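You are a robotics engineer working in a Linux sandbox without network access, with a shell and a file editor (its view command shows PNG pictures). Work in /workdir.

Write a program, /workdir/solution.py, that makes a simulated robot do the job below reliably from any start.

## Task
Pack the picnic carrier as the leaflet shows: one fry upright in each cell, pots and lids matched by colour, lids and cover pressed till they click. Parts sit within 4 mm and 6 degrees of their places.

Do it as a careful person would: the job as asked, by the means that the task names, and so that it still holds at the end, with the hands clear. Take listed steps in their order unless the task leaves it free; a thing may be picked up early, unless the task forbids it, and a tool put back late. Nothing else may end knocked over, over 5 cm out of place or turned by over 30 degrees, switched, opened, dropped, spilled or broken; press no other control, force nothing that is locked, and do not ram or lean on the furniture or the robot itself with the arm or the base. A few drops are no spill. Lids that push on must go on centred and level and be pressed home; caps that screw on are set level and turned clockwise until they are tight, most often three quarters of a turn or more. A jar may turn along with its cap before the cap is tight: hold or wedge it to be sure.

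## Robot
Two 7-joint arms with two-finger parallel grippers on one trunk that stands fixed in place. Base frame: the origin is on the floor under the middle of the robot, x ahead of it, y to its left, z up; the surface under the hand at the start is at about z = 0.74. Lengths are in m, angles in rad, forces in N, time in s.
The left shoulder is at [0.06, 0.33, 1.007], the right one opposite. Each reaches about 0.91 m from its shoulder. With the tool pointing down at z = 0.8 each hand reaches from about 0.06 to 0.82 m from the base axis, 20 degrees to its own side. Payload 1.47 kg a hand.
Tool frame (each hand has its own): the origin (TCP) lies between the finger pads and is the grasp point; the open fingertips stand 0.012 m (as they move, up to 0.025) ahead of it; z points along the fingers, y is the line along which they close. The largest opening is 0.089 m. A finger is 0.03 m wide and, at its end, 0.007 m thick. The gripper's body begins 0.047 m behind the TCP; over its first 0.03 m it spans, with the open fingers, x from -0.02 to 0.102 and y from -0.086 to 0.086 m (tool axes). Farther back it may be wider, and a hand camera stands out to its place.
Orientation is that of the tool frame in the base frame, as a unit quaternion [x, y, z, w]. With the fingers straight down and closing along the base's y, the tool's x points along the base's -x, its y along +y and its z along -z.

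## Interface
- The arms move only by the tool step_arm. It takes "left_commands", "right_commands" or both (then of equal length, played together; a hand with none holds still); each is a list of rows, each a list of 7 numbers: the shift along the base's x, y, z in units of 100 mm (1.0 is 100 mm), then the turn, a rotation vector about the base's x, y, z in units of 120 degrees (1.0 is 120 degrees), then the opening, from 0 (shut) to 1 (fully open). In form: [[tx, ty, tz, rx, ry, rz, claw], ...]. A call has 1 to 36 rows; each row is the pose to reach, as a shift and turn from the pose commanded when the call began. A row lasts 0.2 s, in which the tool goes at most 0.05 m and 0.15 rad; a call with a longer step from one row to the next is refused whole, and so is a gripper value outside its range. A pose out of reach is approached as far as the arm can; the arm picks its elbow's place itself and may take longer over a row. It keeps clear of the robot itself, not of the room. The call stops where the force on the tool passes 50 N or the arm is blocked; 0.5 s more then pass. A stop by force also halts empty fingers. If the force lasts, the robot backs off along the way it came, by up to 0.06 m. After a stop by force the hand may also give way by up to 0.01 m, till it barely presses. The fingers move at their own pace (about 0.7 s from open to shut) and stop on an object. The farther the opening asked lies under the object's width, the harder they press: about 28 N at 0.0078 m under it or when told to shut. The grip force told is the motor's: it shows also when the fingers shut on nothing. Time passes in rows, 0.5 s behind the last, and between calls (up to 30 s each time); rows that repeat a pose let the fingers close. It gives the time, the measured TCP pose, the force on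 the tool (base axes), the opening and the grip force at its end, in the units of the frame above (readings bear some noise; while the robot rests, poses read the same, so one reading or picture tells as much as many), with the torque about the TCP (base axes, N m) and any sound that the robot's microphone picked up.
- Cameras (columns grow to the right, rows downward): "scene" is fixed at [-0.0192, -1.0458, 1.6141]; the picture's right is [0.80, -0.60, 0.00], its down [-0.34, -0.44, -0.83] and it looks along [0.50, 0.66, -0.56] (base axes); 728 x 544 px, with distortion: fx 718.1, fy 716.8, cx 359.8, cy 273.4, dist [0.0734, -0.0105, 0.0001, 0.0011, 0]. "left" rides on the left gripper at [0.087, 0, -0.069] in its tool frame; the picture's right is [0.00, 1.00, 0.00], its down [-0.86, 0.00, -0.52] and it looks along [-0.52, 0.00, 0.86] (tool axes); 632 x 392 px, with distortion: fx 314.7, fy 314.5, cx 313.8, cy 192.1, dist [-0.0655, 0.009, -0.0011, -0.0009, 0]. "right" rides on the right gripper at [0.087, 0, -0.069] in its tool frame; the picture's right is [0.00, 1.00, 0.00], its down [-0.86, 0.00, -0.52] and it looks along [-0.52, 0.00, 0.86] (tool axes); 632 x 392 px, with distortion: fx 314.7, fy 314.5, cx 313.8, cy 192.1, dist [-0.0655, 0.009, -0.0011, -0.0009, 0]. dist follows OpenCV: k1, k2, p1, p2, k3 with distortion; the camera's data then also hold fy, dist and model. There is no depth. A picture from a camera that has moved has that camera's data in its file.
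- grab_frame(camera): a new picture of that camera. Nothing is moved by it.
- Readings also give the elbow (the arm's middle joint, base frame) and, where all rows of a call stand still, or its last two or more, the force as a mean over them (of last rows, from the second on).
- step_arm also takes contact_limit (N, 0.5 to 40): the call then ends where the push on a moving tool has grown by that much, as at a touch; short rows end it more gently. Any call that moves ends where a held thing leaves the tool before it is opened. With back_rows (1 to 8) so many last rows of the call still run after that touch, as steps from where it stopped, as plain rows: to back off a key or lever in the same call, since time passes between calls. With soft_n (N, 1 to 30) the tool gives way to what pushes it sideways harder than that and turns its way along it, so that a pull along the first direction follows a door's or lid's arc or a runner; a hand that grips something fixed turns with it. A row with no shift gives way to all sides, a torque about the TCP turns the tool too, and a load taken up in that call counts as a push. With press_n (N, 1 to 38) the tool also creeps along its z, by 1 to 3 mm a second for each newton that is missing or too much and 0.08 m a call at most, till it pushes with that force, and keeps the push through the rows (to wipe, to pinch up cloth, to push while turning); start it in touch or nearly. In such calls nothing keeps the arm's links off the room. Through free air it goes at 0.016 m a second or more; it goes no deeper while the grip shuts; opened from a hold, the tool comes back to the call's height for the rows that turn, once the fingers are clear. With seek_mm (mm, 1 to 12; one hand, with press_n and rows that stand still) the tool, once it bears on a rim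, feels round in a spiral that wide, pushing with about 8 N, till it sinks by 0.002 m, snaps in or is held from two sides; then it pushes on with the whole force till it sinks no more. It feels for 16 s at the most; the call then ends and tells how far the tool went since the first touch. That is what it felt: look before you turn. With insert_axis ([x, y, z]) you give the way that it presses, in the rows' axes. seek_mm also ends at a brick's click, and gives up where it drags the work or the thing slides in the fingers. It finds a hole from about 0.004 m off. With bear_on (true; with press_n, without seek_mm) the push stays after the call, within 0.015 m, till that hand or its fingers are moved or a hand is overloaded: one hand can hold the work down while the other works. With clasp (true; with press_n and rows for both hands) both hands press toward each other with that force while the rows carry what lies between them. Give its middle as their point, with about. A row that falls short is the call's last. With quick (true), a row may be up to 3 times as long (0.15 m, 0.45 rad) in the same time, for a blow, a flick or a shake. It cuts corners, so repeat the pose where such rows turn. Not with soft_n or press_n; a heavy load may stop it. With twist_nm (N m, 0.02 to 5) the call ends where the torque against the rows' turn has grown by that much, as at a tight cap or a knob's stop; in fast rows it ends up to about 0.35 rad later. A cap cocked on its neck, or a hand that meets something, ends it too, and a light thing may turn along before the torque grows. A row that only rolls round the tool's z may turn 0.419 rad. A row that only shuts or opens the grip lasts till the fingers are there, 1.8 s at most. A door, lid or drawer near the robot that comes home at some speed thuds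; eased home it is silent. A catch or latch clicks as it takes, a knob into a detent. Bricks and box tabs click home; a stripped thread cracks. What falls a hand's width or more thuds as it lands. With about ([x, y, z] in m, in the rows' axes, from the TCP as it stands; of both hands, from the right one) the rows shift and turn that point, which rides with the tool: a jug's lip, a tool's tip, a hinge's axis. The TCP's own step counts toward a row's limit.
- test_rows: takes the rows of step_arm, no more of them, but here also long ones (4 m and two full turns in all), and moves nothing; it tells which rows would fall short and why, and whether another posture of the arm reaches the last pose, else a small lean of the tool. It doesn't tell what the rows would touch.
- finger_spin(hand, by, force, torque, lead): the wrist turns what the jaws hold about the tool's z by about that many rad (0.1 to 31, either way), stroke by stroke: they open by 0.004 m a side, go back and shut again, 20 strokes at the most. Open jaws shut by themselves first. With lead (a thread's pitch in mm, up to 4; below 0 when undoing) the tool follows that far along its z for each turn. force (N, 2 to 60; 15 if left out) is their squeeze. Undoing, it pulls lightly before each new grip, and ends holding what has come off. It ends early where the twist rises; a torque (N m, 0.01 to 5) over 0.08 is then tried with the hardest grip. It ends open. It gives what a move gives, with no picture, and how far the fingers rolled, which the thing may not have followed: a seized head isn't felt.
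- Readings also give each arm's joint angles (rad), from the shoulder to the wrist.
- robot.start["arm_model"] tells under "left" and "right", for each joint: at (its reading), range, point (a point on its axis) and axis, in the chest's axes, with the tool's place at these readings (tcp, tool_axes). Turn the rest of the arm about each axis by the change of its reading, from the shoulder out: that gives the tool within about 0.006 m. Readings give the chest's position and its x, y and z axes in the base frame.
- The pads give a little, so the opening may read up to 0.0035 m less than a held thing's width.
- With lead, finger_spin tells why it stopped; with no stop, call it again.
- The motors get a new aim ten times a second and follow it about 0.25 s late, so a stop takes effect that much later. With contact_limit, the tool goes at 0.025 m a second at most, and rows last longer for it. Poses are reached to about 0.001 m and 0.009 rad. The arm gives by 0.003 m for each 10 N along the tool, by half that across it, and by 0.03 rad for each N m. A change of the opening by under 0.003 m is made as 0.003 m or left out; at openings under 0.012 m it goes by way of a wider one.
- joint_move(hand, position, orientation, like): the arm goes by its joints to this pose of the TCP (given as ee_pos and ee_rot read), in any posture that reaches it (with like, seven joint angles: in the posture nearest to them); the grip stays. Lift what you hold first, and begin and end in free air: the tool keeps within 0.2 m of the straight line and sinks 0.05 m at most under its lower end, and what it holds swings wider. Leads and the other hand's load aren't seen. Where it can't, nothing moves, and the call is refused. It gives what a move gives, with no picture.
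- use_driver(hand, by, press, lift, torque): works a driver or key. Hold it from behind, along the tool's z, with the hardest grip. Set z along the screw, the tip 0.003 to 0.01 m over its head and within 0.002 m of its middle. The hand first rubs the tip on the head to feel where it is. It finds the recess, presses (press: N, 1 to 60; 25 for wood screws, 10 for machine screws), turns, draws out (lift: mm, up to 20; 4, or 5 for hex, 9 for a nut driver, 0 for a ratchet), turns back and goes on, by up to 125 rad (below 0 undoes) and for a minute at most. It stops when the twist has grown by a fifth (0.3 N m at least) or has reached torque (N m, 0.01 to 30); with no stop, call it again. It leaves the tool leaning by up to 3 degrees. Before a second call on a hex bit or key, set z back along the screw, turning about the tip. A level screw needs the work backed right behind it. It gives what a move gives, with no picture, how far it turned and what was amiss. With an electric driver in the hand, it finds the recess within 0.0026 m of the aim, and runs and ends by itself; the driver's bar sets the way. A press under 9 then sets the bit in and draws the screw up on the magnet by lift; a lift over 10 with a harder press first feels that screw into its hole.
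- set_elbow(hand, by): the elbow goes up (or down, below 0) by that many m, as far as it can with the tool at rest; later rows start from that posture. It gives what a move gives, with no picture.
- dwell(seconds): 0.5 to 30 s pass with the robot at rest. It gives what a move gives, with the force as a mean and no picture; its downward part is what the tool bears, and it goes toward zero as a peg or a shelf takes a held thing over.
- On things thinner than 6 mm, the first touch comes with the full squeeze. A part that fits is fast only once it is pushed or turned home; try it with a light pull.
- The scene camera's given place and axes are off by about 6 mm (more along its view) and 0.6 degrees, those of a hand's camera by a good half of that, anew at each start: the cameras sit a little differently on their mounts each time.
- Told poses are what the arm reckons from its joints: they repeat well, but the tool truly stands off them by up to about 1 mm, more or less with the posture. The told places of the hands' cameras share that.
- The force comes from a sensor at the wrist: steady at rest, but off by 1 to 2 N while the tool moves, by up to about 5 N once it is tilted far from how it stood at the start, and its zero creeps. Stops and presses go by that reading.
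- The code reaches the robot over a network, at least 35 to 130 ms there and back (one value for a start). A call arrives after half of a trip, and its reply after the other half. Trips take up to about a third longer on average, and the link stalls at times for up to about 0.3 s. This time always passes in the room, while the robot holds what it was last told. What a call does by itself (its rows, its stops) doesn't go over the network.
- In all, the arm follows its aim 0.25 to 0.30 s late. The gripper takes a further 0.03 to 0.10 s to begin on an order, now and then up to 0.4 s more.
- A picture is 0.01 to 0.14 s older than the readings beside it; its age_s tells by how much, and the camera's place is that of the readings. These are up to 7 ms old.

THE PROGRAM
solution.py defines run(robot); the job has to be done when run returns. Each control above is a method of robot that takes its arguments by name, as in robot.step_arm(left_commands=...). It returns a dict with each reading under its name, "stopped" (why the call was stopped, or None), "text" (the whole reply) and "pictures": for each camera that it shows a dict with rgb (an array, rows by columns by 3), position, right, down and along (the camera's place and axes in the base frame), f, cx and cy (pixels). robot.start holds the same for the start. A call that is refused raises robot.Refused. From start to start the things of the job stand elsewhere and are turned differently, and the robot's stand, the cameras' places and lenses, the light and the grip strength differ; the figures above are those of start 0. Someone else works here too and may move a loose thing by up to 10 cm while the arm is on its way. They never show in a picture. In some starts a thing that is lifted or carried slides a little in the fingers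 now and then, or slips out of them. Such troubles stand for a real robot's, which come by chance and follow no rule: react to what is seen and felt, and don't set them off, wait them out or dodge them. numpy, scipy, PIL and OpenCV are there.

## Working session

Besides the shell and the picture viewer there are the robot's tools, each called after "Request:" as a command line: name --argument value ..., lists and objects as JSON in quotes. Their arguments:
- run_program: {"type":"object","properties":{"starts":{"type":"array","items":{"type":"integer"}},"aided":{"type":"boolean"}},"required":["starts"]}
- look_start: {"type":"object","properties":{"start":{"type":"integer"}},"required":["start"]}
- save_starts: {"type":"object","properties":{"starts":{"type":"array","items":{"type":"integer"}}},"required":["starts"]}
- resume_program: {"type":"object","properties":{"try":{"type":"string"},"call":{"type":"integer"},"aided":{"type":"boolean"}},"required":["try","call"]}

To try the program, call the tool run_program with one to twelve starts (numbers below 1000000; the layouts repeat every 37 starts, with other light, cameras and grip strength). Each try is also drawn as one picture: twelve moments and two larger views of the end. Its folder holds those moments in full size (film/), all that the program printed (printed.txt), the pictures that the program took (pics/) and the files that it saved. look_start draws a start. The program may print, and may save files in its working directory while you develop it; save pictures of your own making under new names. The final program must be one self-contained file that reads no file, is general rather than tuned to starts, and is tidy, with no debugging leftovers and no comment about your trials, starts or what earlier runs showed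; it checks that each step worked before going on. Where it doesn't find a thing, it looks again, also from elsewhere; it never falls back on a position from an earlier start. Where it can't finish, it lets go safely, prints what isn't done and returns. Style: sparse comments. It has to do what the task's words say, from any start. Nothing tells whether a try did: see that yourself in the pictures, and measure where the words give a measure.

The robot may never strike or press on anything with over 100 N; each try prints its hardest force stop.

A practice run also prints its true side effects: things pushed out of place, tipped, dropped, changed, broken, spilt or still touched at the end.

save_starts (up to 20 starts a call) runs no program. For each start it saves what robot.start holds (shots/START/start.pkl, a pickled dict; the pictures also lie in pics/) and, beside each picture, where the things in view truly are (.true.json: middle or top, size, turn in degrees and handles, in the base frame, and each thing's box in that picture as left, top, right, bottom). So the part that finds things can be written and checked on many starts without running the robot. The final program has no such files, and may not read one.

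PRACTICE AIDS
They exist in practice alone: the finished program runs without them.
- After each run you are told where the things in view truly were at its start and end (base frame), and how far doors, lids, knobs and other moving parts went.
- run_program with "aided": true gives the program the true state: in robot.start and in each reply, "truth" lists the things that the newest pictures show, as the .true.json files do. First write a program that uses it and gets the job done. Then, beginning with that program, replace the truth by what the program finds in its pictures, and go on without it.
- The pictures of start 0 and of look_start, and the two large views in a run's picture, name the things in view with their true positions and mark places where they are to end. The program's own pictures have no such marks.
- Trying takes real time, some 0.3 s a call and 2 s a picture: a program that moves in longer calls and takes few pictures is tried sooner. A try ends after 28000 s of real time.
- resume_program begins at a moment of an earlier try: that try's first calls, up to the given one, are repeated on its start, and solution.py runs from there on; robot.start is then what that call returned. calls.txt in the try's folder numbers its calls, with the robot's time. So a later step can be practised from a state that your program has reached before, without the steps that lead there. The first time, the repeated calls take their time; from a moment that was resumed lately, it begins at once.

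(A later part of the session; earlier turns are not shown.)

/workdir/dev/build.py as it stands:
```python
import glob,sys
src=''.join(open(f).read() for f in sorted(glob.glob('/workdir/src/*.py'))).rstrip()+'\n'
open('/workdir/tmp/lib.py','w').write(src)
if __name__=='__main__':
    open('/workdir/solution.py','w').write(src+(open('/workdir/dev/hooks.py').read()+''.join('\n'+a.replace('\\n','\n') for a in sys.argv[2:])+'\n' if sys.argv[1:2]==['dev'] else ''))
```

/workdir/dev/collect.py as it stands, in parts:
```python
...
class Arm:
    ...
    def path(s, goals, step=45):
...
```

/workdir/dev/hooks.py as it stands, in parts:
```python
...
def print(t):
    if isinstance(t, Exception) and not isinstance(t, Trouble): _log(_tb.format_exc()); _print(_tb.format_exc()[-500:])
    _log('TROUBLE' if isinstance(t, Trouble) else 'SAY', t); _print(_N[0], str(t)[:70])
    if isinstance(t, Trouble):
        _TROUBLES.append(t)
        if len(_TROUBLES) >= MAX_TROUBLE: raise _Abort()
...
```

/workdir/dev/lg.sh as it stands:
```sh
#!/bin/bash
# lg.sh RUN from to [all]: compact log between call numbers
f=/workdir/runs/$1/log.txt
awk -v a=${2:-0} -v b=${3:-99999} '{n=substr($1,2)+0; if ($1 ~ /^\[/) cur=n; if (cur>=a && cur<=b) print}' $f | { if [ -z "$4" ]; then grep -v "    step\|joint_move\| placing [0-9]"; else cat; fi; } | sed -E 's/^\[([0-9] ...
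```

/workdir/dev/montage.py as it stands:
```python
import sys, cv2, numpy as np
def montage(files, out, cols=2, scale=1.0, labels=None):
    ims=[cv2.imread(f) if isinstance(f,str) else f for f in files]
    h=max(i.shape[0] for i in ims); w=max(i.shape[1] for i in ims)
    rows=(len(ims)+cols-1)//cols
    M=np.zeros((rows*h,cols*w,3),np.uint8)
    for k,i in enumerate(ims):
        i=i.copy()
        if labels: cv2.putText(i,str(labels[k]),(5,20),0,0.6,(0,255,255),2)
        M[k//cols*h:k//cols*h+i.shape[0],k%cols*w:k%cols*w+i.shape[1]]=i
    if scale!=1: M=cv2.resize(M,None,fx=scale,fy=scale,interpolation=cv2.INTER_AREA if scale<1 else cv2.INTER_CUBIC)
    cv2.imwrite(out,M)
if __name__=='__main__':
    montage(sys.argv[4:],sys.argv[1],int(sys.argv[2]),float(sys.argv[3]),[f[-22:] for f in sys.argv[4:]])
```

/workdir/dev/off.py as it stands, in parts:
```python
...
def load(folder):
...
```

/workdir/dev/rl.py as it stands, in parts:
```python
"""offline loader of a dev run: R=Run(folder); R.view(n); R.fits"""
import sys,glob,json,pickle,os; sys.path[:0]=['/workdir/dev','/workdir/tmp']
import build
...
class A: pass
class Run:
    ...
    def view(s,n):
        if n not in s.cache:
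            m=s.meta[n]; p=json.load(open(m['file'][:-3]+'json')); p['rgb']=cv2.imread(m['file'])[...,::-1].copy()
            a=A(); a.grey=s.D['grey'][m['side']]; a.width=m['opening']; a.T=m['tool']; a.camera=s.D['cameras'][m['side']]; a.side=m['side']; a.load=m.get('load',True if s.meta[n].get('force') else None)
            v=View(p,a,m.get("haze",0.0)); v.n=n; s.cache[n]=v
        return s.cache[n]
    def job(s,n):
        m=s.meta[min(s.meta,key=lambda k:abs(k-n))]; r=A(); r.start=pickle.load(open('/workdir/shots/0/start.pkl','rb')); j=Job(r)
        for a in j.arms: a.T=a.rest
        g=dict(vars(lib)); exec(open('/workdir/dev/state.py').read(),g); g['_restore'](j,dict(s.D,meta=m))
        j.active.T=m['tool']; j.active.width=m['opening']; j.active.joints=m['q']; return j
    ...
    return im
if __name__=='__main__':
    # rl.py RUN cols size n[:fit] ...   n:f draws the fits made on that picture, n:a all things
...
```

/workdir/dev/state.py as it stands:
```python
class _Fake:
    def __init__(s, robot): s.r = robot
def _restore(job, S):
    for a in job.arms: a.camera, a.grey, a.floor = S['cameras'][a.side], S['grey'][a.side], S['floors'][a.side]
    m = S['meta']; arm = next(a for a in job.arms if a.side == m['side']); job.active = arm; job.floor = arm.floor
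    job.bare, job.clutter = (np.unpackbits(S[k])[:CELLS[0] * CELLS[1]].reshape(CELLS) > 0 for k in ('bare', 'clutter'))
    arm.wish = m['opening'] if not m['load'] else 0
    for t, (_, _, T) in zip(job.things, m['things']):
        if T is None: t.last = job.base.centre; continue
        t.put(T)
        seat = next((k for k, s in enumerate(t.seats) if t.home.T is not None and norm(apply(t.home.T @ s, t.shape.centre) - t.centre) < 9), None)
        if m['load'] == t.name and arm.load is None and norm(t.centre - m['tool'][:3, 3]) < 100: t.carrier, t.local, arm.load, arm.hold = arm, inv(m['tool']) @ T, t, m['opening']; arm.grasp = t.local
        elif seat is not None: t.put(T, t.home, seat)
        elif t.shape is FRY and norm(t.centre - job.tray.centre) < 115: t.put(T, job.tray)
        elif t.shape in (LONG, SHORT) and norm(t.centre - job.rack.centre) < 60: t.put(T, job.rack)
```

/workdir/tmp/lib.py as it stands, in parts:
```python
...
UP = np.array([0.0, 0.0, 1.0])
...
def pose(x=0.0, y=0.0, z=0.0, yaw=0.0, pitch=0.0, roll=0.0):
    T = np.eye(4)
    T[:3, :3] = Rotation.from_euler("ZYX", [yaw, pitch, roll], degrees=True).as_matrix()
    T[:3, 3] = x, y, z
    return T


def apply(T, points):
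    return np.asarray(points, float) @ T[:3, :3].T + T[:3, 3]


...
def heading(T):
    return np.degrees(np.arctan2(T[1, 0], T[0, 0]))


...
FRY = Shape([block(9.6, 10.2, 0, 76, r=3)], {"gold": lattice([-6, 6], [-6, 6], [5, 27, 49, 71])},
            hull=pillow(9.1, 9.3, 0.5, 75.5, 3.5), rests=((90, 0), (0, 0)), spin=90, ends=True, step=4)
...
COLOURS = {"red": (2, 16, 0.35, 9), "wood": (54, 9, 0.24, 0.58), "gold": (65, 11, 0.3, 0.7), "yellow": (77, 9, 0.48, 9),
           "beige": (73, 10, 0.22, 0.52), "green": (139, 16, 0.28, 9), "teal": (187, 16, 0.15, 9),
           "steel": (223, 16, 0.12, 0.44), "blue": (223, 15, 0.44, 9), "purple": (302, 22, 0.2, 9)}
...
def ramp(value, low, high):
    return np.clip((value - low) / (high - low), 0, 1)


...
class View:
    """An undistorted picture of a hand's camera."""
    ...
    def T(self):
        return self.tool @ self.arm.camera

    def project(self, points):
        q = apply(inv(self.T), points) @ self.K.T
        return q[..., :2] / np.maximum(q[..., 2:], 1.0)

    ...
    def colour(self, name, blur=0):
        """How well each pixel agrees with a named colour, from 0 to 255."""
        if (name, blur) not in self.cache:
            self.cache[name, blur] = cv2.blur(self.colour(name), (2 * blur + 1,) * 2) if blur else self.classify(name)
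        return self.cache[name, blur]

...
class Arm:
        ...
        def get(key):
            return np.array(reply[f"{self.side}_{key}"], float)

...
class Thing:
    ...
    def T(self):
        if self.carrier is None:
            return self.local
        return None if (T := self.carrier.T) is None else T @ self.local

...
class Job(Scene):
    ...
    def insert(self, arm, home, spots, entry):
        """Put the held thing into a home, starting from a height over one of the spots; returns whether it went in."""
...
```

View /workdir/tmp/o.png

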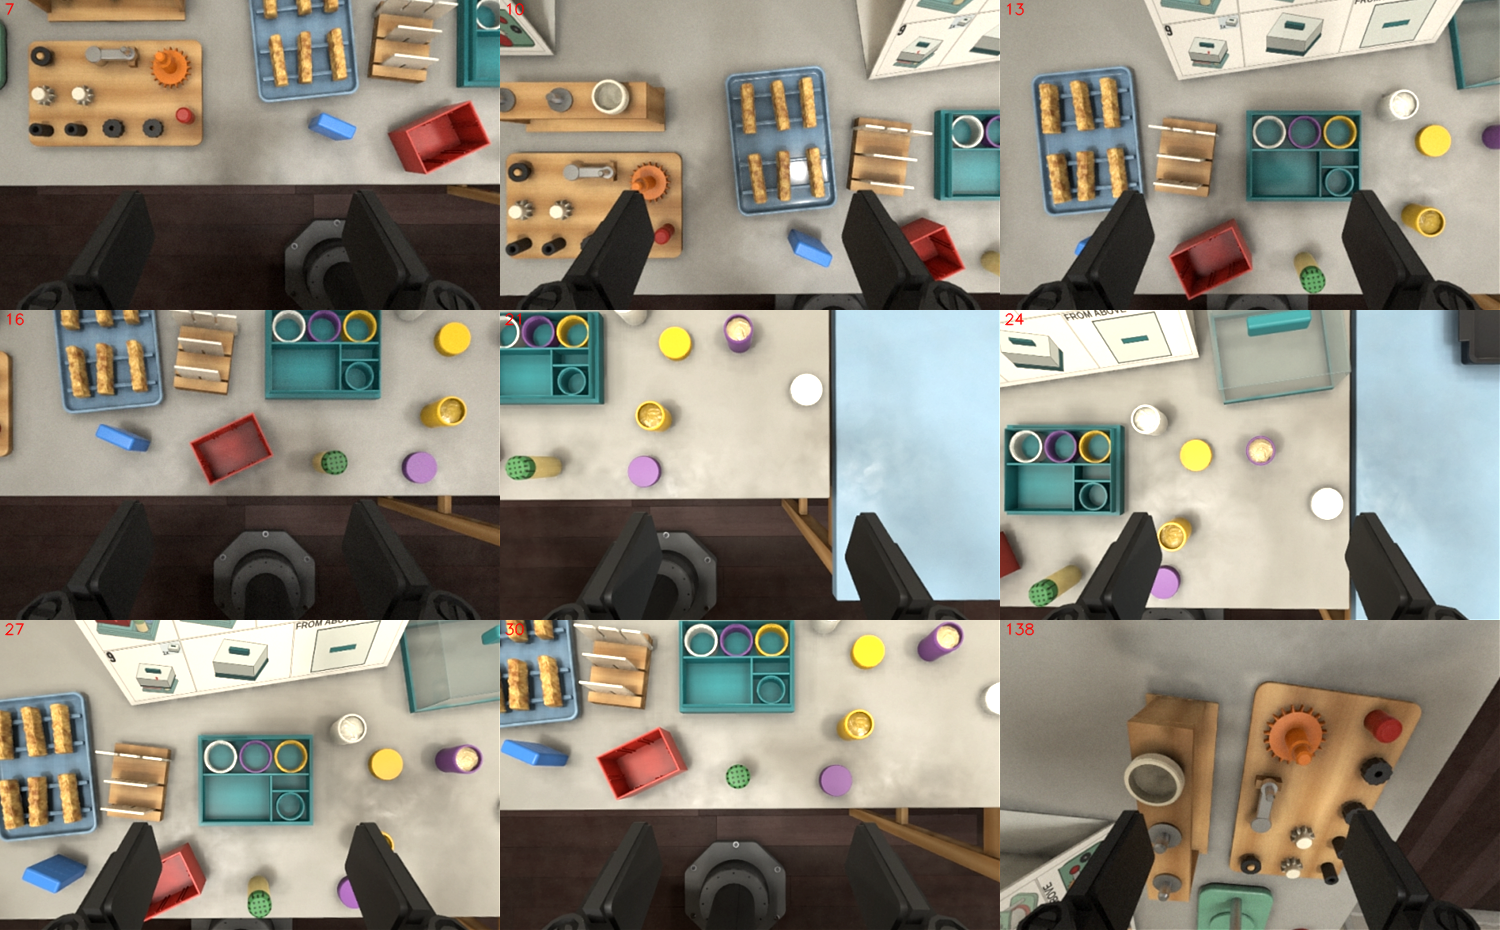

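```bash
cd /workdir && dev/lg.sh 035_start217 517 605 | cut -c1-160 | grep -v "placing end\|refit\|search" | head -40; dev/lg.sh 035_start206 713 780 | cut -c1-160 | grep  "inspect\|STRAI\|took"; cat > tmp/c2.py <<'EOF'
import sys,time; sys.path.insert(0,'/workdir/dev')
from rl import *
def crop(R,n,loc,size=300):
    n=min(R.meta,key=lambda m:abs(m-n)); v=R.view(n); j=R.job(n); H=j.holder.T
    # rectify at fry top height into holder frame
    g=np.linspace(-24,24,size); P=np.stack(np.meshgrid(loc[0]+g,loc[1]-g,[79.]),-1)[:,:,0]
    uv=v.project(apply(H,P)).astype(np.float32); im=cv2.remap(v.rgb[...,::-1].copy(),uv,None,cv2.INTER_CUBIC)
    cv2.putText(im,'%s %d'%(R.folder[-3:],n),(4,14),0,0.5,(255,255,255),1,cv2.LINE_AA); return im
if __name__=='__main__':
    ims=[]
    for run,ns in (('035_start217',(517,520,533)),('035_start206',(691,699,713))):
        R=Run(run); ims.append(np.hstack([crop(R,n,(33,16.5)) for n in ns]))
    cv2.imwrite('/workdir/tmp/o.png',np.vstack(ims))
EOF
python tmp/c2.py
```

```text
517 inspect fry 1.00 local (31.3 19.1 4.0 yaw 91.0 tilt 0.0) 
517 PACKED fry True
517 plan left cost 6.6 w 19 pick[1.7 lean -0 bear 41 slack 46 open 28] place[1.5 lean -0 bear 40 slack 49 open 28 seat 5 drop 0]
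520 plan left cost 6.6 w 19 pick[1.7 lean -0 bear 40 slack 46 open 28] place[1.5 lean -0 bear 40 slack 49 open 28 seat 5 drop 0]
523 descend short -0.1
524 took w 18.5 q [0.6 0.8 0 1.2 0 1.1 0.7]
527 grip FRY q 0.57 d [0 -0.2 -3] r [0.3 0 0] 
529 descend short 1.7
530 insert True
530 PACK fry (599.0 -68.7 750.2 yaw -87.1 tilt 0.0)
534 inspect fry 1.00 local (33.3 17.8 4.0 yaw -13.8 tilt 0.0) 
534 PACKED fry True
534 plan left cost 8.3 w 19 pick[3.1 lean -0 bear 116 slack 46 open 24] place[1.5 lean 0 bear 40 slack 53 open 28 seat 5 drop 0]
537 plan left cost 8.3 w 19 pick[3.1 lean -0 bear 116 slack 46 open 24] place[1.5 lean -0 bear 40 slack 53 open 28 seat 5 drop 0]
540 descend short -0.4
541 took w 19.6 q [0.8 0.9 -0.2 1.1 0.2 1.2 1.9]
546 grip FRY q 0.61 d [0 0.8 -1.6] r [-1.4 0 0] 
547 descend short 0.1
549 grip FRY q 0.60 d [0 0.6 -1.6] r [-0.9 0 0] 
550 descend short 0.5
551 insert True
551 PACK fry (598.4 -68.4 750.1 yaw 92.8 tilt 0.0)
555 inspect fry 1.00 local (32.8 16.4 4.0 yaw -89.0 tilt 0.0) 
555 PACKED fry True
555 STRAIGHT True astray False
555 PACK fry (663.4 -31.2 750.2 yaw -86.8 tilt 0.0)
558 inspect fry 1.00 local (-33.5 -17.2 4.0 yaw 90.5 tilt 0.0) 
558 PACKED fry True
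558 STRAIGHT True astray False
558 PACK fry (630.6 -34.5 750.1 yaw -84.6 tilt 0.0)
561 inspect fry 1.00 local (-0.3 -15.2 4.0 yaw 91.8 tilt 0.0) 
561 PACKED fry True
561 STRAIGHT True astray False
561 PACK fry (631.5 -67.9 750.1 yaw -85.2 tilt 0.0)
564 inspect fry 1.00 local (0.6 18.0 4.0 yaw 91.7 tilt 0.0) 
564 PACKED fry True
564 STRAIGHT True astray False
564 PACK fry (599.1 -68.4 750.2 yaw 94.0 tilt 0.0)
567 inspect fry 1.00 local (32.9 16.3 4.0 yaw -88.9 tilt 0.0) 
567 PACKED fry True
713 inspect fry 1.00 local (30.7 16.7 4.0 yaw -3.3 tilt 0.0) 
713 STRAIGHT True astray False
716 inspect fry 1.00 local (-33.1 -15.5 4.0 yaw 1.3 tilt 0.0) 
716 STRAIGHT True astray False
719 inspect fry 1.00 local (32.3 -15.5 4.0 yaw 90.0 tilt 0.0) 
719 STRAIGHT True astray False
722 inspect fry 1.00 local (3.8 -15.8 4.0 yaw 2.1 tilt 0.0) 
729 took w 20.1 q [0.2 0.8 0.5 1.4 -0.4 1.1 -1]
739 inspect fry 1.00 local (1.7 -16.7 4.0 yaw -1.6 tilt 0.0) 
739 STRAIGHT True astray False
742 inspect fry 1.00 local (-1.4 17.5 4.0 yaw 1.5 tilt 0.0) 
742 STRAIGHT True astray False
745 inspect fry 1.00 local (30.8 16.7 4.0 yaw -3.5 tilt 0.0) 
745 STRAIGHT True astray False
748 inspect fry 1.00 local (-35.4 17.4 4.0 yaw 0.8 tilt 0.0) 
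748 STRAIGHT True astray False
756 took w 15.9 q [-0.2 1 0.4 0.9 -0.1 1.2 -1.5]
773 inspect cover 1.00 local (-0.1 0.1 16.0 yaw 180.0 tilt 0.0) 
```

View /workdir/tmp/o.png

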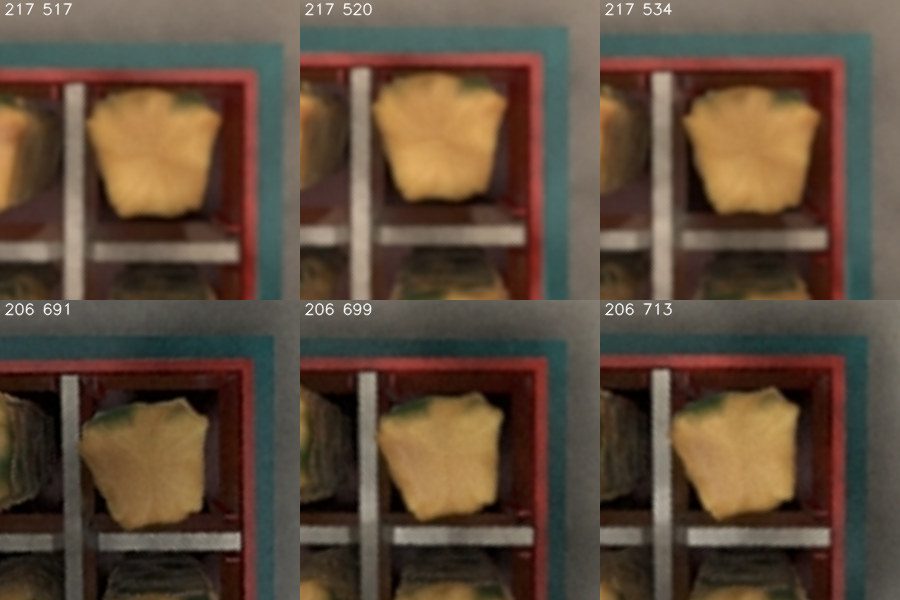

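```bash
cd /workdir && cat > tmp/c3.py <<'EOF'
import sys,time,re; sys.path.insert(0,'/workdir/dev')
from rl import *
out=[]
for f in sorted(glob.glob('/workdir/runs/0[23][0-9]_*/dev.pkl')):
    folder=os.path.dirname(f)
    if int(os.path.basename(folder)[:3])<22: continue
    try: R=Run(folder)
    except Exception as e: print(folder,e); continue
    for n,m in R.meta.items():
        if m.get('load'): continue
        C=m['tool']@R.D['cameras'][m['side']]
        th=m['things']; H=next(T for nm,s,T in th if nm=='holder')
        fr=[T for nm,s,T in th if nm=='fry' and T is not None and abs(T[2,2])>0.98 and norm(apply(T,FRY.centre)+185*UP-C[:3,3])<8]
        if not fr or H is None: continue
        v=R.view(n); R.cache.clear(); c=apply(fr[0],FRY.centre)
        tr=None
        if m['truth']:
            u=min((u for u in m['truth'] if 'centre' in u and 'zucch' in u['name']),key=lambda u:norm(np.array(u['centre'])*1000-c),default=None)
            if u and norm(np.array(u['centre'])*1000-c)<12: tr=u
        out.append(dict(run=os.path.basename(folder),n=n,rgb=v.rgb,K=v.K,C=v.T,tool=v.tool,camera=v.arm.camera,grey=v.arm.grey,opening=v.opening,F=fr[0],H=H,truth=tr,things=th))
print(len(out),sum(o['truth'] is not None for o in out))
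pickle.dump(out,open('/workdir/tmp/ends.pkl','wb'))
print(out[-1]['truth'],next(o['truth'] for o in out if o['truth']))
EOF
python tmp/c3.py; ls -la tmp/ends.pkl
```

```text
669 159
None {'name': 'zucchini fry', 'centre': [0.654, -0.006, 0.788], 'size': [0.021, 0.019, 0.076], 'yaw': -5.0, 'tilt': 0, 'foot_top_z': [0.75, 0.826]}
-rw-r--r-- 1 agent agent 499968502 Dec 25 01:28 tmp/ends.pkl
```

```bash
cd /workdir && cat > tmp/c4.py <<'EOF'
import sys,time,re; sys.path.insert(0,'/workdir/dev')
from rl import *
D=pickle.load(open('/workdir/tmp/ends.pkl','rb'))
for o in D:
    top=apply(o['F'],FRY.centre)+37*UP; q=o['K']@apply(inv(o['C']),top); u,v=(q[:2]/q[2]).astype(int)
    u0,v0=max(u-80,0),max(v-80,0); o['rgb']=o['rgb'][v0:v0+160,u0:u0+160].copy(); o['K']=o['K'].copy(); o['K'][:2,2]-=(u0,v0)
pickle.dump(D,open('/workdir/tmp/ends.pkl','wb'))
EOF
python tmp/c4.py; cat > tmp/ends.py <<'EOF'
import sys,time,re; sys.path.insert(0,'/workdir/dev')
from rl import *
D=pickle.load(open('/workdir/tmp/ends.pkl','rb'))
def view(o):
    v=View.__new__(View); a=A(); a.grey=o['grey']; a.camera=o['camera']; v.arm=a; v.opening=o['opening']; v.shade=0; v.K=o['K']; v.rgb=o['rgb']; v.size=v.rgb.shape[1::-1]; v.tool=o['tool']; v.cache={}
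    return v
def rect(o,size=120,half=20):
    v=view(o); c=apply(o['F'],FRY.centre)+37*UP; T=pose(*c,heading(o['H']))
    g=np.linspace(-half,half,size); P=np.stack(np.meshgrid(g,-g,[0.]),-1)[:,:,0]
    return cv2.remap(v.rgb[...,::-1].copy(),v.project(apply(T,P)).astype(np.float32),None,cv2.INTER_CUBIC)
def sheet(ims,c):
    ims=list(ims); ims+=[ims[0]*0]*(-len(ims)%c); cv2.imwrite('/workdir/tmp/o.png',np.vstack([np.hstack(ims[i:i+c]) for i in range(0,len(ims),c)]))
if __name__=='__main__':
    rng=np.random.default_rng(0); ims=[]
    for i in rng.choice(len(D),60,replace=False):
        im=rect(D[i]); cv2.putText(im,str(i),(2,12),0,0.4,(255,255,255),1,cv2.LINE_AA); ims.append(im)
    sheet(ims,12)
EOF
python tmp/ends.py
```

```text
(no output)
```

View /workdir/tmp/o.png

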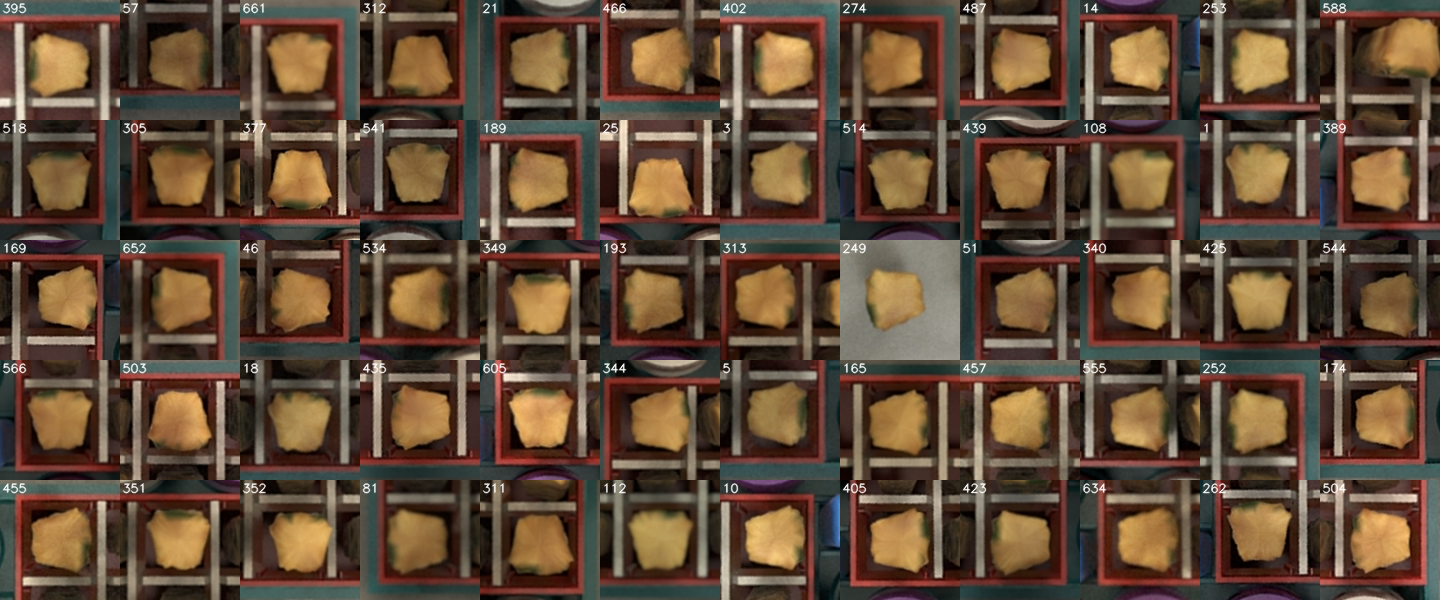

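```bash
cd /workdir && cat > tmp/c5.py <<'EOF'
import sys; sys.path.insert(0,'/workdir/tmp')
from ends import *
lib.COLOURS['fried']=(90,55,0.2,9)
N=72; TH=np.arange(N)*2*np.pi/N; RAD=np.arange(0.125,15,0.25)
rays=np.c_[np.cos(TH),np.sin(TH),0*TH]
def profile(o,mode):
    v=view(o); c=apply(o['F'],FRY.centre)+37*UP; T=pose(*c,heading(o['H']))
    if mode=='fried': im=v.colour('fried').astype(np.float32)/255
    elif mode=='gg': im=np.maximum(v.colour('gold'),v.colour('green')).astype(np.float32)/255
    else:
        rgb=cv2.GaussianBlur(v.rgb,(0,0),0.8).astype(np.float32)/o['grey']; im=rgb[...,1]-rgb[...,2]
    for _ in range(4):
        uv=v.project(apply(T,rays[:,None]*RAD[None,:,None])).astype(np.float32); m=cv2.remap(im,uv,None,cv2.INTER_LINEAR)
        if mode=='lin': m=ramp(m/np.median(m[:,:24]),0.15,0.45)
        m[:,:20]=1
        r=np.minimum.accumulate(m,1).sum(1)*0.25 if mode!='x' else 0
        T=T@pose(*(2*(r[:,None]*rays).mean(0)))
    return r,T
if __name__=='__main__':
  for mode in ('fried','gg','lin'):
    P=np.array([profile(o,mode)[0] for o in D]); F=np.fft.rfft(P,axis=1)/N*2
    ty=np.array([np.nan if o['truth'] is None or o['truth']['tilt']>3 else (o['truth']['yaw']-heading(o['H'])+45)%90-45 for o in D])
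    k=np.arange(F.shape[1]); tmpl=np.zeros(len(k),complex); tmpl[3]=-0.7; tmpl[4]=-0.7; tmpl[5]=-0.3
    A_=np.radians(np.arange(0,360,0.5)); E=np.exp(1j*np.outer(k,A_))
    for it in range(4):
        sc=((F*tmpl.conj())@E).real; a=A_[sc.argmax(1)]
        base=np.round(np.degrees(a)/90)*90; ref=np.radians(base+np.where(np.isnan(ty),0,ty)); good=abs(np.degrees(a)-base)<8
        al=F*np.exp(1j*np.outer(ref,k)); tmpl=al[good].mean(0); sd=al[good].std(0); tmpl[:2]=0; tmpl[12:]=0
    print(mode,'r0',F[:,0].real.mean()/2,F[:,0].real.std()/2); print(' mean',tmpl[2:12].round(2)); print(' sd  ',[round(float(s),2) for s in sd[2:12]])
    y=(np.degrees(a)+45)%90-45; e=((y-ty+45)%90-45)[~np.isnan(ty)]
    print(' err vs truth: n',len(e),'sd %.2f'%e.std(),np.percentile(abs(e),[50,90,99,100]),'all |y|',np.percentile(abs(y),[50,90,97]))
    print('  ',[(i,D[i]['run'][-3:],D[i]['n'],round(float(y[i]),1),None if np.isnan(ty[i]) else round(float(ty[i]))) for i in np.nonzero(abs(y)>5)[0]][:40])
    pickle.dump((P,ty,a),open('/workdir/tmp/prof_%s.pkl'%mode,'wb'))
EOF
python tmp/c5.py 2>&1 | sed 's/np.int64//g' | cut -c1-1300
```

```text
fried r0 11.615684 0.57294494
 mean [ 0.1-0.2j -0.8-0.j  -0.2+0.1j  0.2-0.1j -0.1+0.j   0.1+0.j  -0.1-0.1j -0. +0.j   0.1-0.1j  0.1+0.j ]
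 sd   [0.61, 0.25, 0.29, 0.22, 0.2, 0.14, 0.13, 0.1, 0.09, 0.09]
 err vs truth: n 147 sd 9.37 [ 1.3  3.6 42.  44.8] all |y| [ 2.  12.1 37.5]
   [((2), '113', 410, 44.0, None), ((5), '113', 443, 41.0, None), ((30), '117', 495, -5.5, None), ((36), '117', 534, -5.5, None), ((49), '120', 492, 6.5, None), ((55), '121', 510, -10.5, None), ((58), '121', 551, 9.5, None), ((61), '121', 580, 9.0, None), ((62), '121', 584, 10.5, None), ((63), '121', 588, 7.5, None), ((70), '122', 350, 15.5, None), ((71), '122', 354, 10.0, None), ((79), '122', 491, 37.5, None), ((84), '122', 521, 11.0, None), ((85), '122', 524, 11.5, None), ((89), '125', 404, -7.0, None), ((98), '125', 505, -7.0, None), ((103), '126', 417, -17.5, None), ((104), '126', 420, -16.5, None), ((105), '126', 438, -9.0, None), ((121), '126', 608, -9.5, None), ((124), '126', 630, 11.0, None), ((133), '130', 470, -7.5, None), ((134), '130', 473, -6.5, None), ((135), '130', 476, -8.0, None), ((136), '130', 490, -7.0, None), ((137), '130', 493, -6.0, None), ((138), '130', 496, -7.5, None), ((162), 't21', 375, 40.0, None), ((163), 't21', 389, -11.5, -9), ((164), 't21', 392, -12.0, -10), ((185), 't23', 596, 36.5, 0), ((207), 't28', 503, 39.5, 1), ((215), 't29', 452, 40.5, -1), ((225), 't29', 553, 42.5, 0), ((226), 't29', 556, 40.0, 0), ((232), 't30', 445, 27.0, 28), ((234), 't30', 482, 26.0, 27), ((236), 't30', 502, 5.5, 1), ((249), 't31', 490, 7.0, 7)]
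gg r0 9.870196 0.6007675
 mean [-0.2-0.3j -0.7-0.2j -0.7+0.j   0.3-0.1j -0. -0.1j  0.1+0.1j  0. -0.1j -0. +0.1j  0.1-0.1j  0.1+0.j ]
 sd   [0.48, 0.41, 0.33, 0.37, 0.28, 0.26, 0.18, 0.14, 0.15, 0.15]
 err vs truth: n 147 sd 10.58 [ 1.7 27.7 36.  38.2] all |y| [ 2.  30.5 36.5]
   [((2), '113', 410, -42.0, None), ((3), '113', 424, 7.5, None), ((4), '113', 427, 7.5, None), ((38), '120', 354, -25.5, None), ((40), '120', 398, 6.0, None), ((44), '120', 477, 6.0, None), ((49), '120', 492, -25.0, None), ((51), '121', 408, -37.5, None), ((54), '121', 506, -5.5, None), ((56), '121', 529, -7.5, None), ((57), '121', 533, -7.0, None), ((58), '121', 551, 9.0, None), ((61), '121', 580, 9.0, None), ((62), '121', 584, 5.5, None), ((63), '121', 588, 7.5, None), ((65), '121', 594, -35.0, None), ((70), '122', 350, 19.5, None), ((71), '122', 354, 18.0, None), ((73), '122', 389, -31.0, None), ((84), '122', 521, 14.0, None), ((85), '122', 524, 14.5, None), ((87), '122', 545, -33.5, None), ((89), '125', 404, 5.5, None), ((90), '125', 422, -28.0, None), ((95), '125', 496, -29.0, None), ((101), '126', 391, -32.5, None), ((102), '126', 399, -32.0, None), ((103), '126', 417, -44.5, None), ((104), '126', 420, -43.5, None), ((105), '126', 438, -32.0, None), ((121), '126', 608, -32.5, None), ((124), '126', 630, 14.5, None), ((126), '130', 389, -35.5, None), ((127), '130', 392, -32.0, None), ((128), '130', 407, -25.0, None), ((133), '130', 470, -10.5, None), ((134), '130', 473, -10.0, None), ((135), '130', 476, -11.0, None), ((136), '130', 490, -10.0, None), ((137), '130', 493, -9.5
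lin r0 11.070641 0.38068542
 mean [ 0.1-0.1j -0.9-0.j  -0.3+0.j   0.4-0.1j -0. -0.j   0.1+0.j  -0.1-0.1j -0. +0.j   0.1-0.1j  0.1+0.1j]
 sd   [0.4, 0.21, 0.23, 0.18, 0.16, 0.12, 0.11, 0.08, 0.08, 0.08]
 err vs truth: n 147 sd 1.40 [0.9 2.4 3.8 4. ] all |y| [ 1.5  5.1 22.5]
   [((2), '113', 410, -45.0, None), ((4), '113', 427, 5.5, None), ((58), '121', 551, 12.0, None), ((61), '121', 580, 11.5, None), ((62), '121', 584, 12.0, None), ((63), '121', 588, 12.5, None), ((70), '122', 350, 15.5, None), ((71), '122', 354, 14.0, None), ((76), '122', 462, 6.5, None), ((84), '122', 521, 11.5, None), ((85), '122', 524, 12.0, None), ((90), '125', 422, -6.5, None), ((95), '125', 496, -6.5, None), ((103), '126', 417, -17.0, None), ((104), '126', 420, -16.5, None), ((121), '126', 608, -5.5, None), ((124), '126', 630, 13.0, None), ((130), '130', 457, 37.0, None), ((131), '130', 460, -25.0, None), ((132), '130', 463, -27.0, None), ((133), '130', 470, 35.0, None), ((134), '130', 473, 38.0, None), ((135), '130', 476, 36.5, None), ((136), '130', 490, 38.0, None), ((137), '130', 493, 37.0, None), ((138), '130', 496, 37.0, None), ((162), 't21', 375, 34.0, None), ((163), 't21', 389, -9.0, -9), ((164), 't21', 392, -9.5, -10), ((232), 't30', 445, 28.0, 28), ((234), 't30', 482, 26.5, 27), ((249), 't31', 490, 7.5, 7), ((273), 't35', 413, -7.5, None), ((282), 't35', 505, 44.5, None), ((302), 't21', 605, 15.0, 12), ((303), 't21', 608, 15.0, 12), ((372), '152', 498, -31.5, None), ((399), '155', 466, -6.5, None), ((459), '181', 424, -14.0, None), ((460), '181', 432, -15.0, None)]
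```

```bash
cd /workdir && cat > tmp/c6.py <<'EOF'
import sys; sys.path.insert(0,'/workdir/tmp')
from ends import *
N=72; TH=np.arange(N)*2*np.pi/N; RAD=np.arange(0.125,18,0.25)
rays=np.c_[np.cos(TH),np.sin(TH),0*TH]
def profile(o,lo,hi,off=(0,0)):
    v=view(o); c=apply(o['F'],FRY.centre)+37*UP; T=pose(*c,heading(o['H']))@pose(*off)
    rgb=cv2.GaussianBlur(v.rgb,(0,0),0.8).astype(np.float32)/o['grey']; im=rgb[...,1]-rgb[...,2]
    for _ in range(6):
        uv=v.project(apply(T,rays[:,None]*RAD[None,:,None])).astype(np.float32); m=cv2.remap(im,uv,None,cv2.INTER_LINEAR)
        lev=np.percentile(m[:,:24],70); m=ramp(m/max(lev,0.05),lo,hi)
        r=np.minimum.accumulate(m,1).sum(1)*0.25
        T=T@pose(*(1.6*(r[:,None]*rays).mean(0)))
    return r,T,lev
ty=np.array([np.nan if o['truth'] is None or o['truth']['tilt']>3 else (o['truth']['yaw']-heading(o['H'])+45)%90-45 for o in D]); has=~np.isnan(ty)
A_=np.radians(np.arange(0,360,0.5))
def est(P,co):
    W=sum(c*np.cos(k*(TH[None]-A_[:,None])) for k,c in co.items()); sc=P@W.T; i=sc.argmax(1)
    return np.degrees(A_[i]),(P-P.mean(1)[:,None]-W[i]).std(1)
if __name__=='__main__':
  for lo,hi in ((0.15,0.45),(0.25,0.55),(0.3,0.7),(0.1,0.3)):
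    out=[profile(o,lo,hi) for o in D]; P=np.array([r for r,_,_ in out])
    for co in ({3:-.9,4:-.3,5:.4},{3:-.9,4:-.35,5:.4,7:.1,8:-.1},{3:-.8,4:-.45,5:.5,7:.15,8:-.1,10:.1,11:.1},{3:-.9,5:.4}):
        a,res=est(P,co); y=(a+45)%90-45; e=((y-ty+45)%90-45)[has]; ok=abs(y)<5
        print(lo,hi,list(co),'err mean %.2f sd %.2f max %.1f'%(e.mean(),e.std(),abs(e).max()),'| all sd %.2f n>4: %d n>5: %d'%(y[ok].std(),(abs(y)>4).sum(),(abs(y)>5).sum()),'r0 %.2f %.2f'%(np.median(P.mean(1)),P.mean(1)[has].std()),'res',np.percentile(res[has],[50,90,100]).round(2).tolist())
EOF
python tmp/c6.py
```

```text
0.15 0.45 [3, 4, 5] err mean 0.82 sd 1.97 max 6.2 | all sd 2.14 n>4: 117 n>5: 80 r0 10.97 0.25 res [0.42, 0.52, 0.65]
0.15 0.45 [3, 4, 5, 7, 8] err mean 0.55 sd 1.67 max 5.5 | all sd 2.08 n>4: 101 n>5: 75 r0 10.97 0.25 res [0.41, 0.51, 0.66]
0.15 0.45 [3, 4, 5, 7, 8, 10, 11] err mean 0.71 sd 1.31 max 5.0 | all sd 1.89 n>4: 88 n>5: 68 r0 10.97 0.25 res [0.41, 0.52, 0.69]
0.15 0.45 [3, 5] err mean 0.30 sd 4.97 max 37.6 | all sd 2.23 n>4: 157 n>5: 105 r0 10.97 0.25 res [0.48, 0.6, 0.65]
0.25 0.55 [3, 4, 5] err mean 0.62 sd 1.52 max 5.7 | all sd 1.92 n>4: 76 n>5: 56 r0 10.50 0.16 res [0.38, 0.43, 0.49]
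0.25 0.55 [3, 4, 5, 7, 8] err mean 0.39 sd 1.35 max 5.2 | all sd 1.83 n>4: 72 n>5: 56 r0 10.50 0.16 res [0.35, 0.41, 0.46]
0.25 0.55 [3, 4, 5, 7, 8, 10, 11] err mean 0.67 sd 1.06 max 4.7 | all sd 1.68 n>4: 64 n>5: 54 r0 10.50 0.16 res [0.32, 0.39, 0.45]
0.25 0.55 [3, 5] err mean 0.63 sd 1.73 max 6.7 | all sd 2.02 n>4: 92 n>5: 65 r0 10.50 0.16 res [0.51, 0.57, 0.64]
0.3 0.7 [3, 4, 5] err mean 0.38 sd 1.21 max 4.2 | all sd 1.66 n>4: 60 n>5: 52 r0 10.16 0.13 res [0.41, 0.47, 0.55]
0.3 0.7 [3, 4, 5, 7, 8] err mean 0.23 sd 1.08 max 3.7 | all sd 1.61 n>4: 60 n>5: 52 r0 10.16 0.13 res [0.38, 0.44, 0.52]
0.3 0.7 [3, 4, 5, 7, 8, 10, 11] err mean 0.53 sd 0.87 max 3.7 | all sd 1.46 n>4: 57 n>5: 51 r0 10.16 0.13 res [0.34, 0.42, 0.49]
0.3 0.7 [3, 5] err mean 0.34 sd 1.33 max 4.7 | all sd 1.77 n>4: 90 n>5: 77 r0 10.16 0.13 res [0.56, 0.62, 0.72]
0.1 0.3 [3, 4, 5] err mean -0.88 sd 12.52 max 44.5 | all sd 2.30 n>4: 255 n>5: 212 r0 11.69 0.43 res [0.64, 0.81, 0.97]
0.1 0.3 [3, 4, 5, 7, 8] err mean -0.05 sd 12.05 max 44.5 | all sd 2.22 n>4: 228 n>5: 193 r0 11.69 0.43 res [0.64, 0.82, 0.99]
0.1 0.3 [3, 4, 5, 7, 8, 10, 11] err mean -0.56 sd 12.56 max 44.1 | all sd 2.06 n>4: 219 n>5: 183 r0 11.69 0.43 res [0.66, 0.84, 1.03]
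0.1 0.3 [3, 5] err mean -1.14 sd 8.95 max 37.6 | all sd 2.33 n>4: 244 n>5: 199 r0 11.69 0.43 res [0.64, 0.82, 0.96]
```

```bash
cd /workdir && cat > tmp/c7.py <<'EOF'
import sys; sys.path.insert(0,'/workdir/tmp')
from c6 import *
for lo,hi in ((0.3,0.7),(0.35,0.8)):
    out=[profile(o,lo,hi) for o in D]; P=np.array([r for r,_,_ in out])
    a,res=est(P,{3:-.8,4:-.45,5:.5,7:.15,8:-.1,10:.1,11:.1}); y=(a+45)%90-45
    ref=np.round(a/90)*90+np.where(has,np.nan_to_num(ty),0); good=(abs(y)<4)&(res<0.5)
    al=np.array([np.interp(TH+np.radians(r),TH,p,period=2*np.pi) for p,r in zip(P,ref)]); M=al[good].mean(0); S=(M+np.roll(M[::-1],1))/2
    print('mean',M[::2].round(1).tolist()); print('sym',S[:37:2].round(1).tolist())
    for name,tm in (('asym',M[::2].round(1)),('sym',S[::2].round(1))):
        W=np.array([np.interp(TH-x,TH[::2],tm,period=2*np.pi) for x in A_]); d=(P[:,None]-W[None]).std(2); i=d.argmin(1); a=np.degrees(A_[i]); res=d.min(1)
        y=(a+45)%90-45; e=((y-ty+45)%90-45)[has]; ok=abs(y)<5
        far=abs((np.degrees(A_)[None]-a[:,None]+180)%360-180)>25; margin=np.where(far,d,9).min(1)-res
        print(lo,hi,name,'err mean %.2f sd %.2f max %.1f'%(e.mean(),e.std(),abs(e).max()),'| all sd %.2f n>4: %d n>5: %d'%(y[ok].std(),(abs(y)>4).sum(),(abs(y)>5).sum()),'res',np.percentile(res[has],[50,90,100]).round(2).tolist(),'margin',np.percentile(margin[has],[0,5,50]).round(2).tolist())
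    # centre error in wedge frame
    E=np.array([pose(yaw=heading(o['H'])+a[k])[:3,:3].T@(out[k][1][:3,3]-np.array(o['truth']['centre'])*1000) for k,o in enumerate(D) if has[k]]); print('centre err',E.mean(0)[:2].round(2).tolist(),E.std(0)[:2].round(2).tolist())
    if lo==0.3:
        ims=[]; lev=np.array([l for *_,l in out]); print('level',np.percentile(lev[has],[0,5,50,100]).round(2).tolist(),'r0',np.percentile(P.mean(1)[has],[0,100]).round(2).tolist())
        for k in np.nonzero((abs(y)>4)|(res>0.5)|(abs(P.mean(1)-10.15)>0.5))[0]:
            im=rect(D[k],110); t=D[k]['truth']
            cv2.putText(im,'%d %.0f %s'%(k,y[k],'' if t is None else '%.0f t%d'%(np.nan_to_num(ty[k],nan=99),t['tilt'])),(2,10),0,0.35,(255,255,255),1,cv2.LINE_AA); cv2.putText(im,'%.2f r%.1f %.2f'%(res[k],P[k].mean(),lev[k]),(2,106),0,0.35,(255,255,255),1,cv2.LINE_AA); ims.append(im)
        sheet(ims,13)
EOF
python tmp/c7.py
```

```text
mean [9.4, 9.5, 9.7, 10.2, 10.8, 11.5, 11.6, 11.4, 10.2, 9.3, 9.0, 8.9, 9.1, 9.7, 10.5, 11.1, 10.7, 10.0, 10.0, 10.4, 10.7, 10.7, 10.9, 10.2, 9.5, 9.2, 9.2, 9.3, 9.8, 11.1, 11.7, 11.1, 10.8, 9.9, 9.3, 9.2]
sym [9.4, 9.4, 9.5, 10.0, 10.8, 11.3, 11.6, 11.3, 10.0, 9.3, 9.1, 9.0, 9.3, 10.0, 10.7, 10.9, 10.7, 10.2, 10.0]
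0.3 0.7 asym err mean -0.19 sd 0.89 max 2.7 | all sd 1.50 n>4: 59 n>5: 54 res [0.24, 0.31, 0.41] margin [0.47, 0.52, 0.65]
0.3 0.7 sym err mean 0.66 sd 0.97 max 3.7 | all sd 1.58 n>4: 55 n>5: 53 res [0.3, 0.37, 0.43] margin [0.41, 0.45, 0.56]
centre err [0.4, 0.23] [0.75, 0.6]
level [0.25, 0.29, 0.35, 0.46] r0 [9.79, 10.43]
mean [9.2, 9.3, 9.4, 9.9, 10.5, 11.3, 11.4, 11.1, 9.8, 9.0, 8.7, 8.7, 8.9, 9.6, 10.3, 10.9, 10.4, 9.7, 9.7, 10.1, 10.3, 10.4, 10.7, 10.0, 9.3, 9.0, 8.9, 9.1, 9.6, 10.7, 11.5, 10.9, 10.5, 9.5, 9.0, 8.9]
sym [9.2, 9.1, 9.2, 9.7, 10.5, 11.1, 11.4, 10.9, 9.7, 9.0, 8.8, 8.8, 9.1, 9.8, 10.5, 10.6, 10.4, 9.9, 9.7]
0.35 0.8 asym err mean -0.33 sd 1.07 max 3.9 | all sd 1.57 n>4: 72 n>5: 66 res [0.29, 0.44, 0.68] margin [0.32, 0.4, 0.58]
0.35 0.8 sym err mean 0.18 sd 1.12 max 3.5 | all sd 1.60 n>4: 74 n>5: 65 res [0.35, 0.51, 0.74] margin [0.13, 0.27, 0.51]
centre err [0.28, 0.25] [0.76, 0.62]
```

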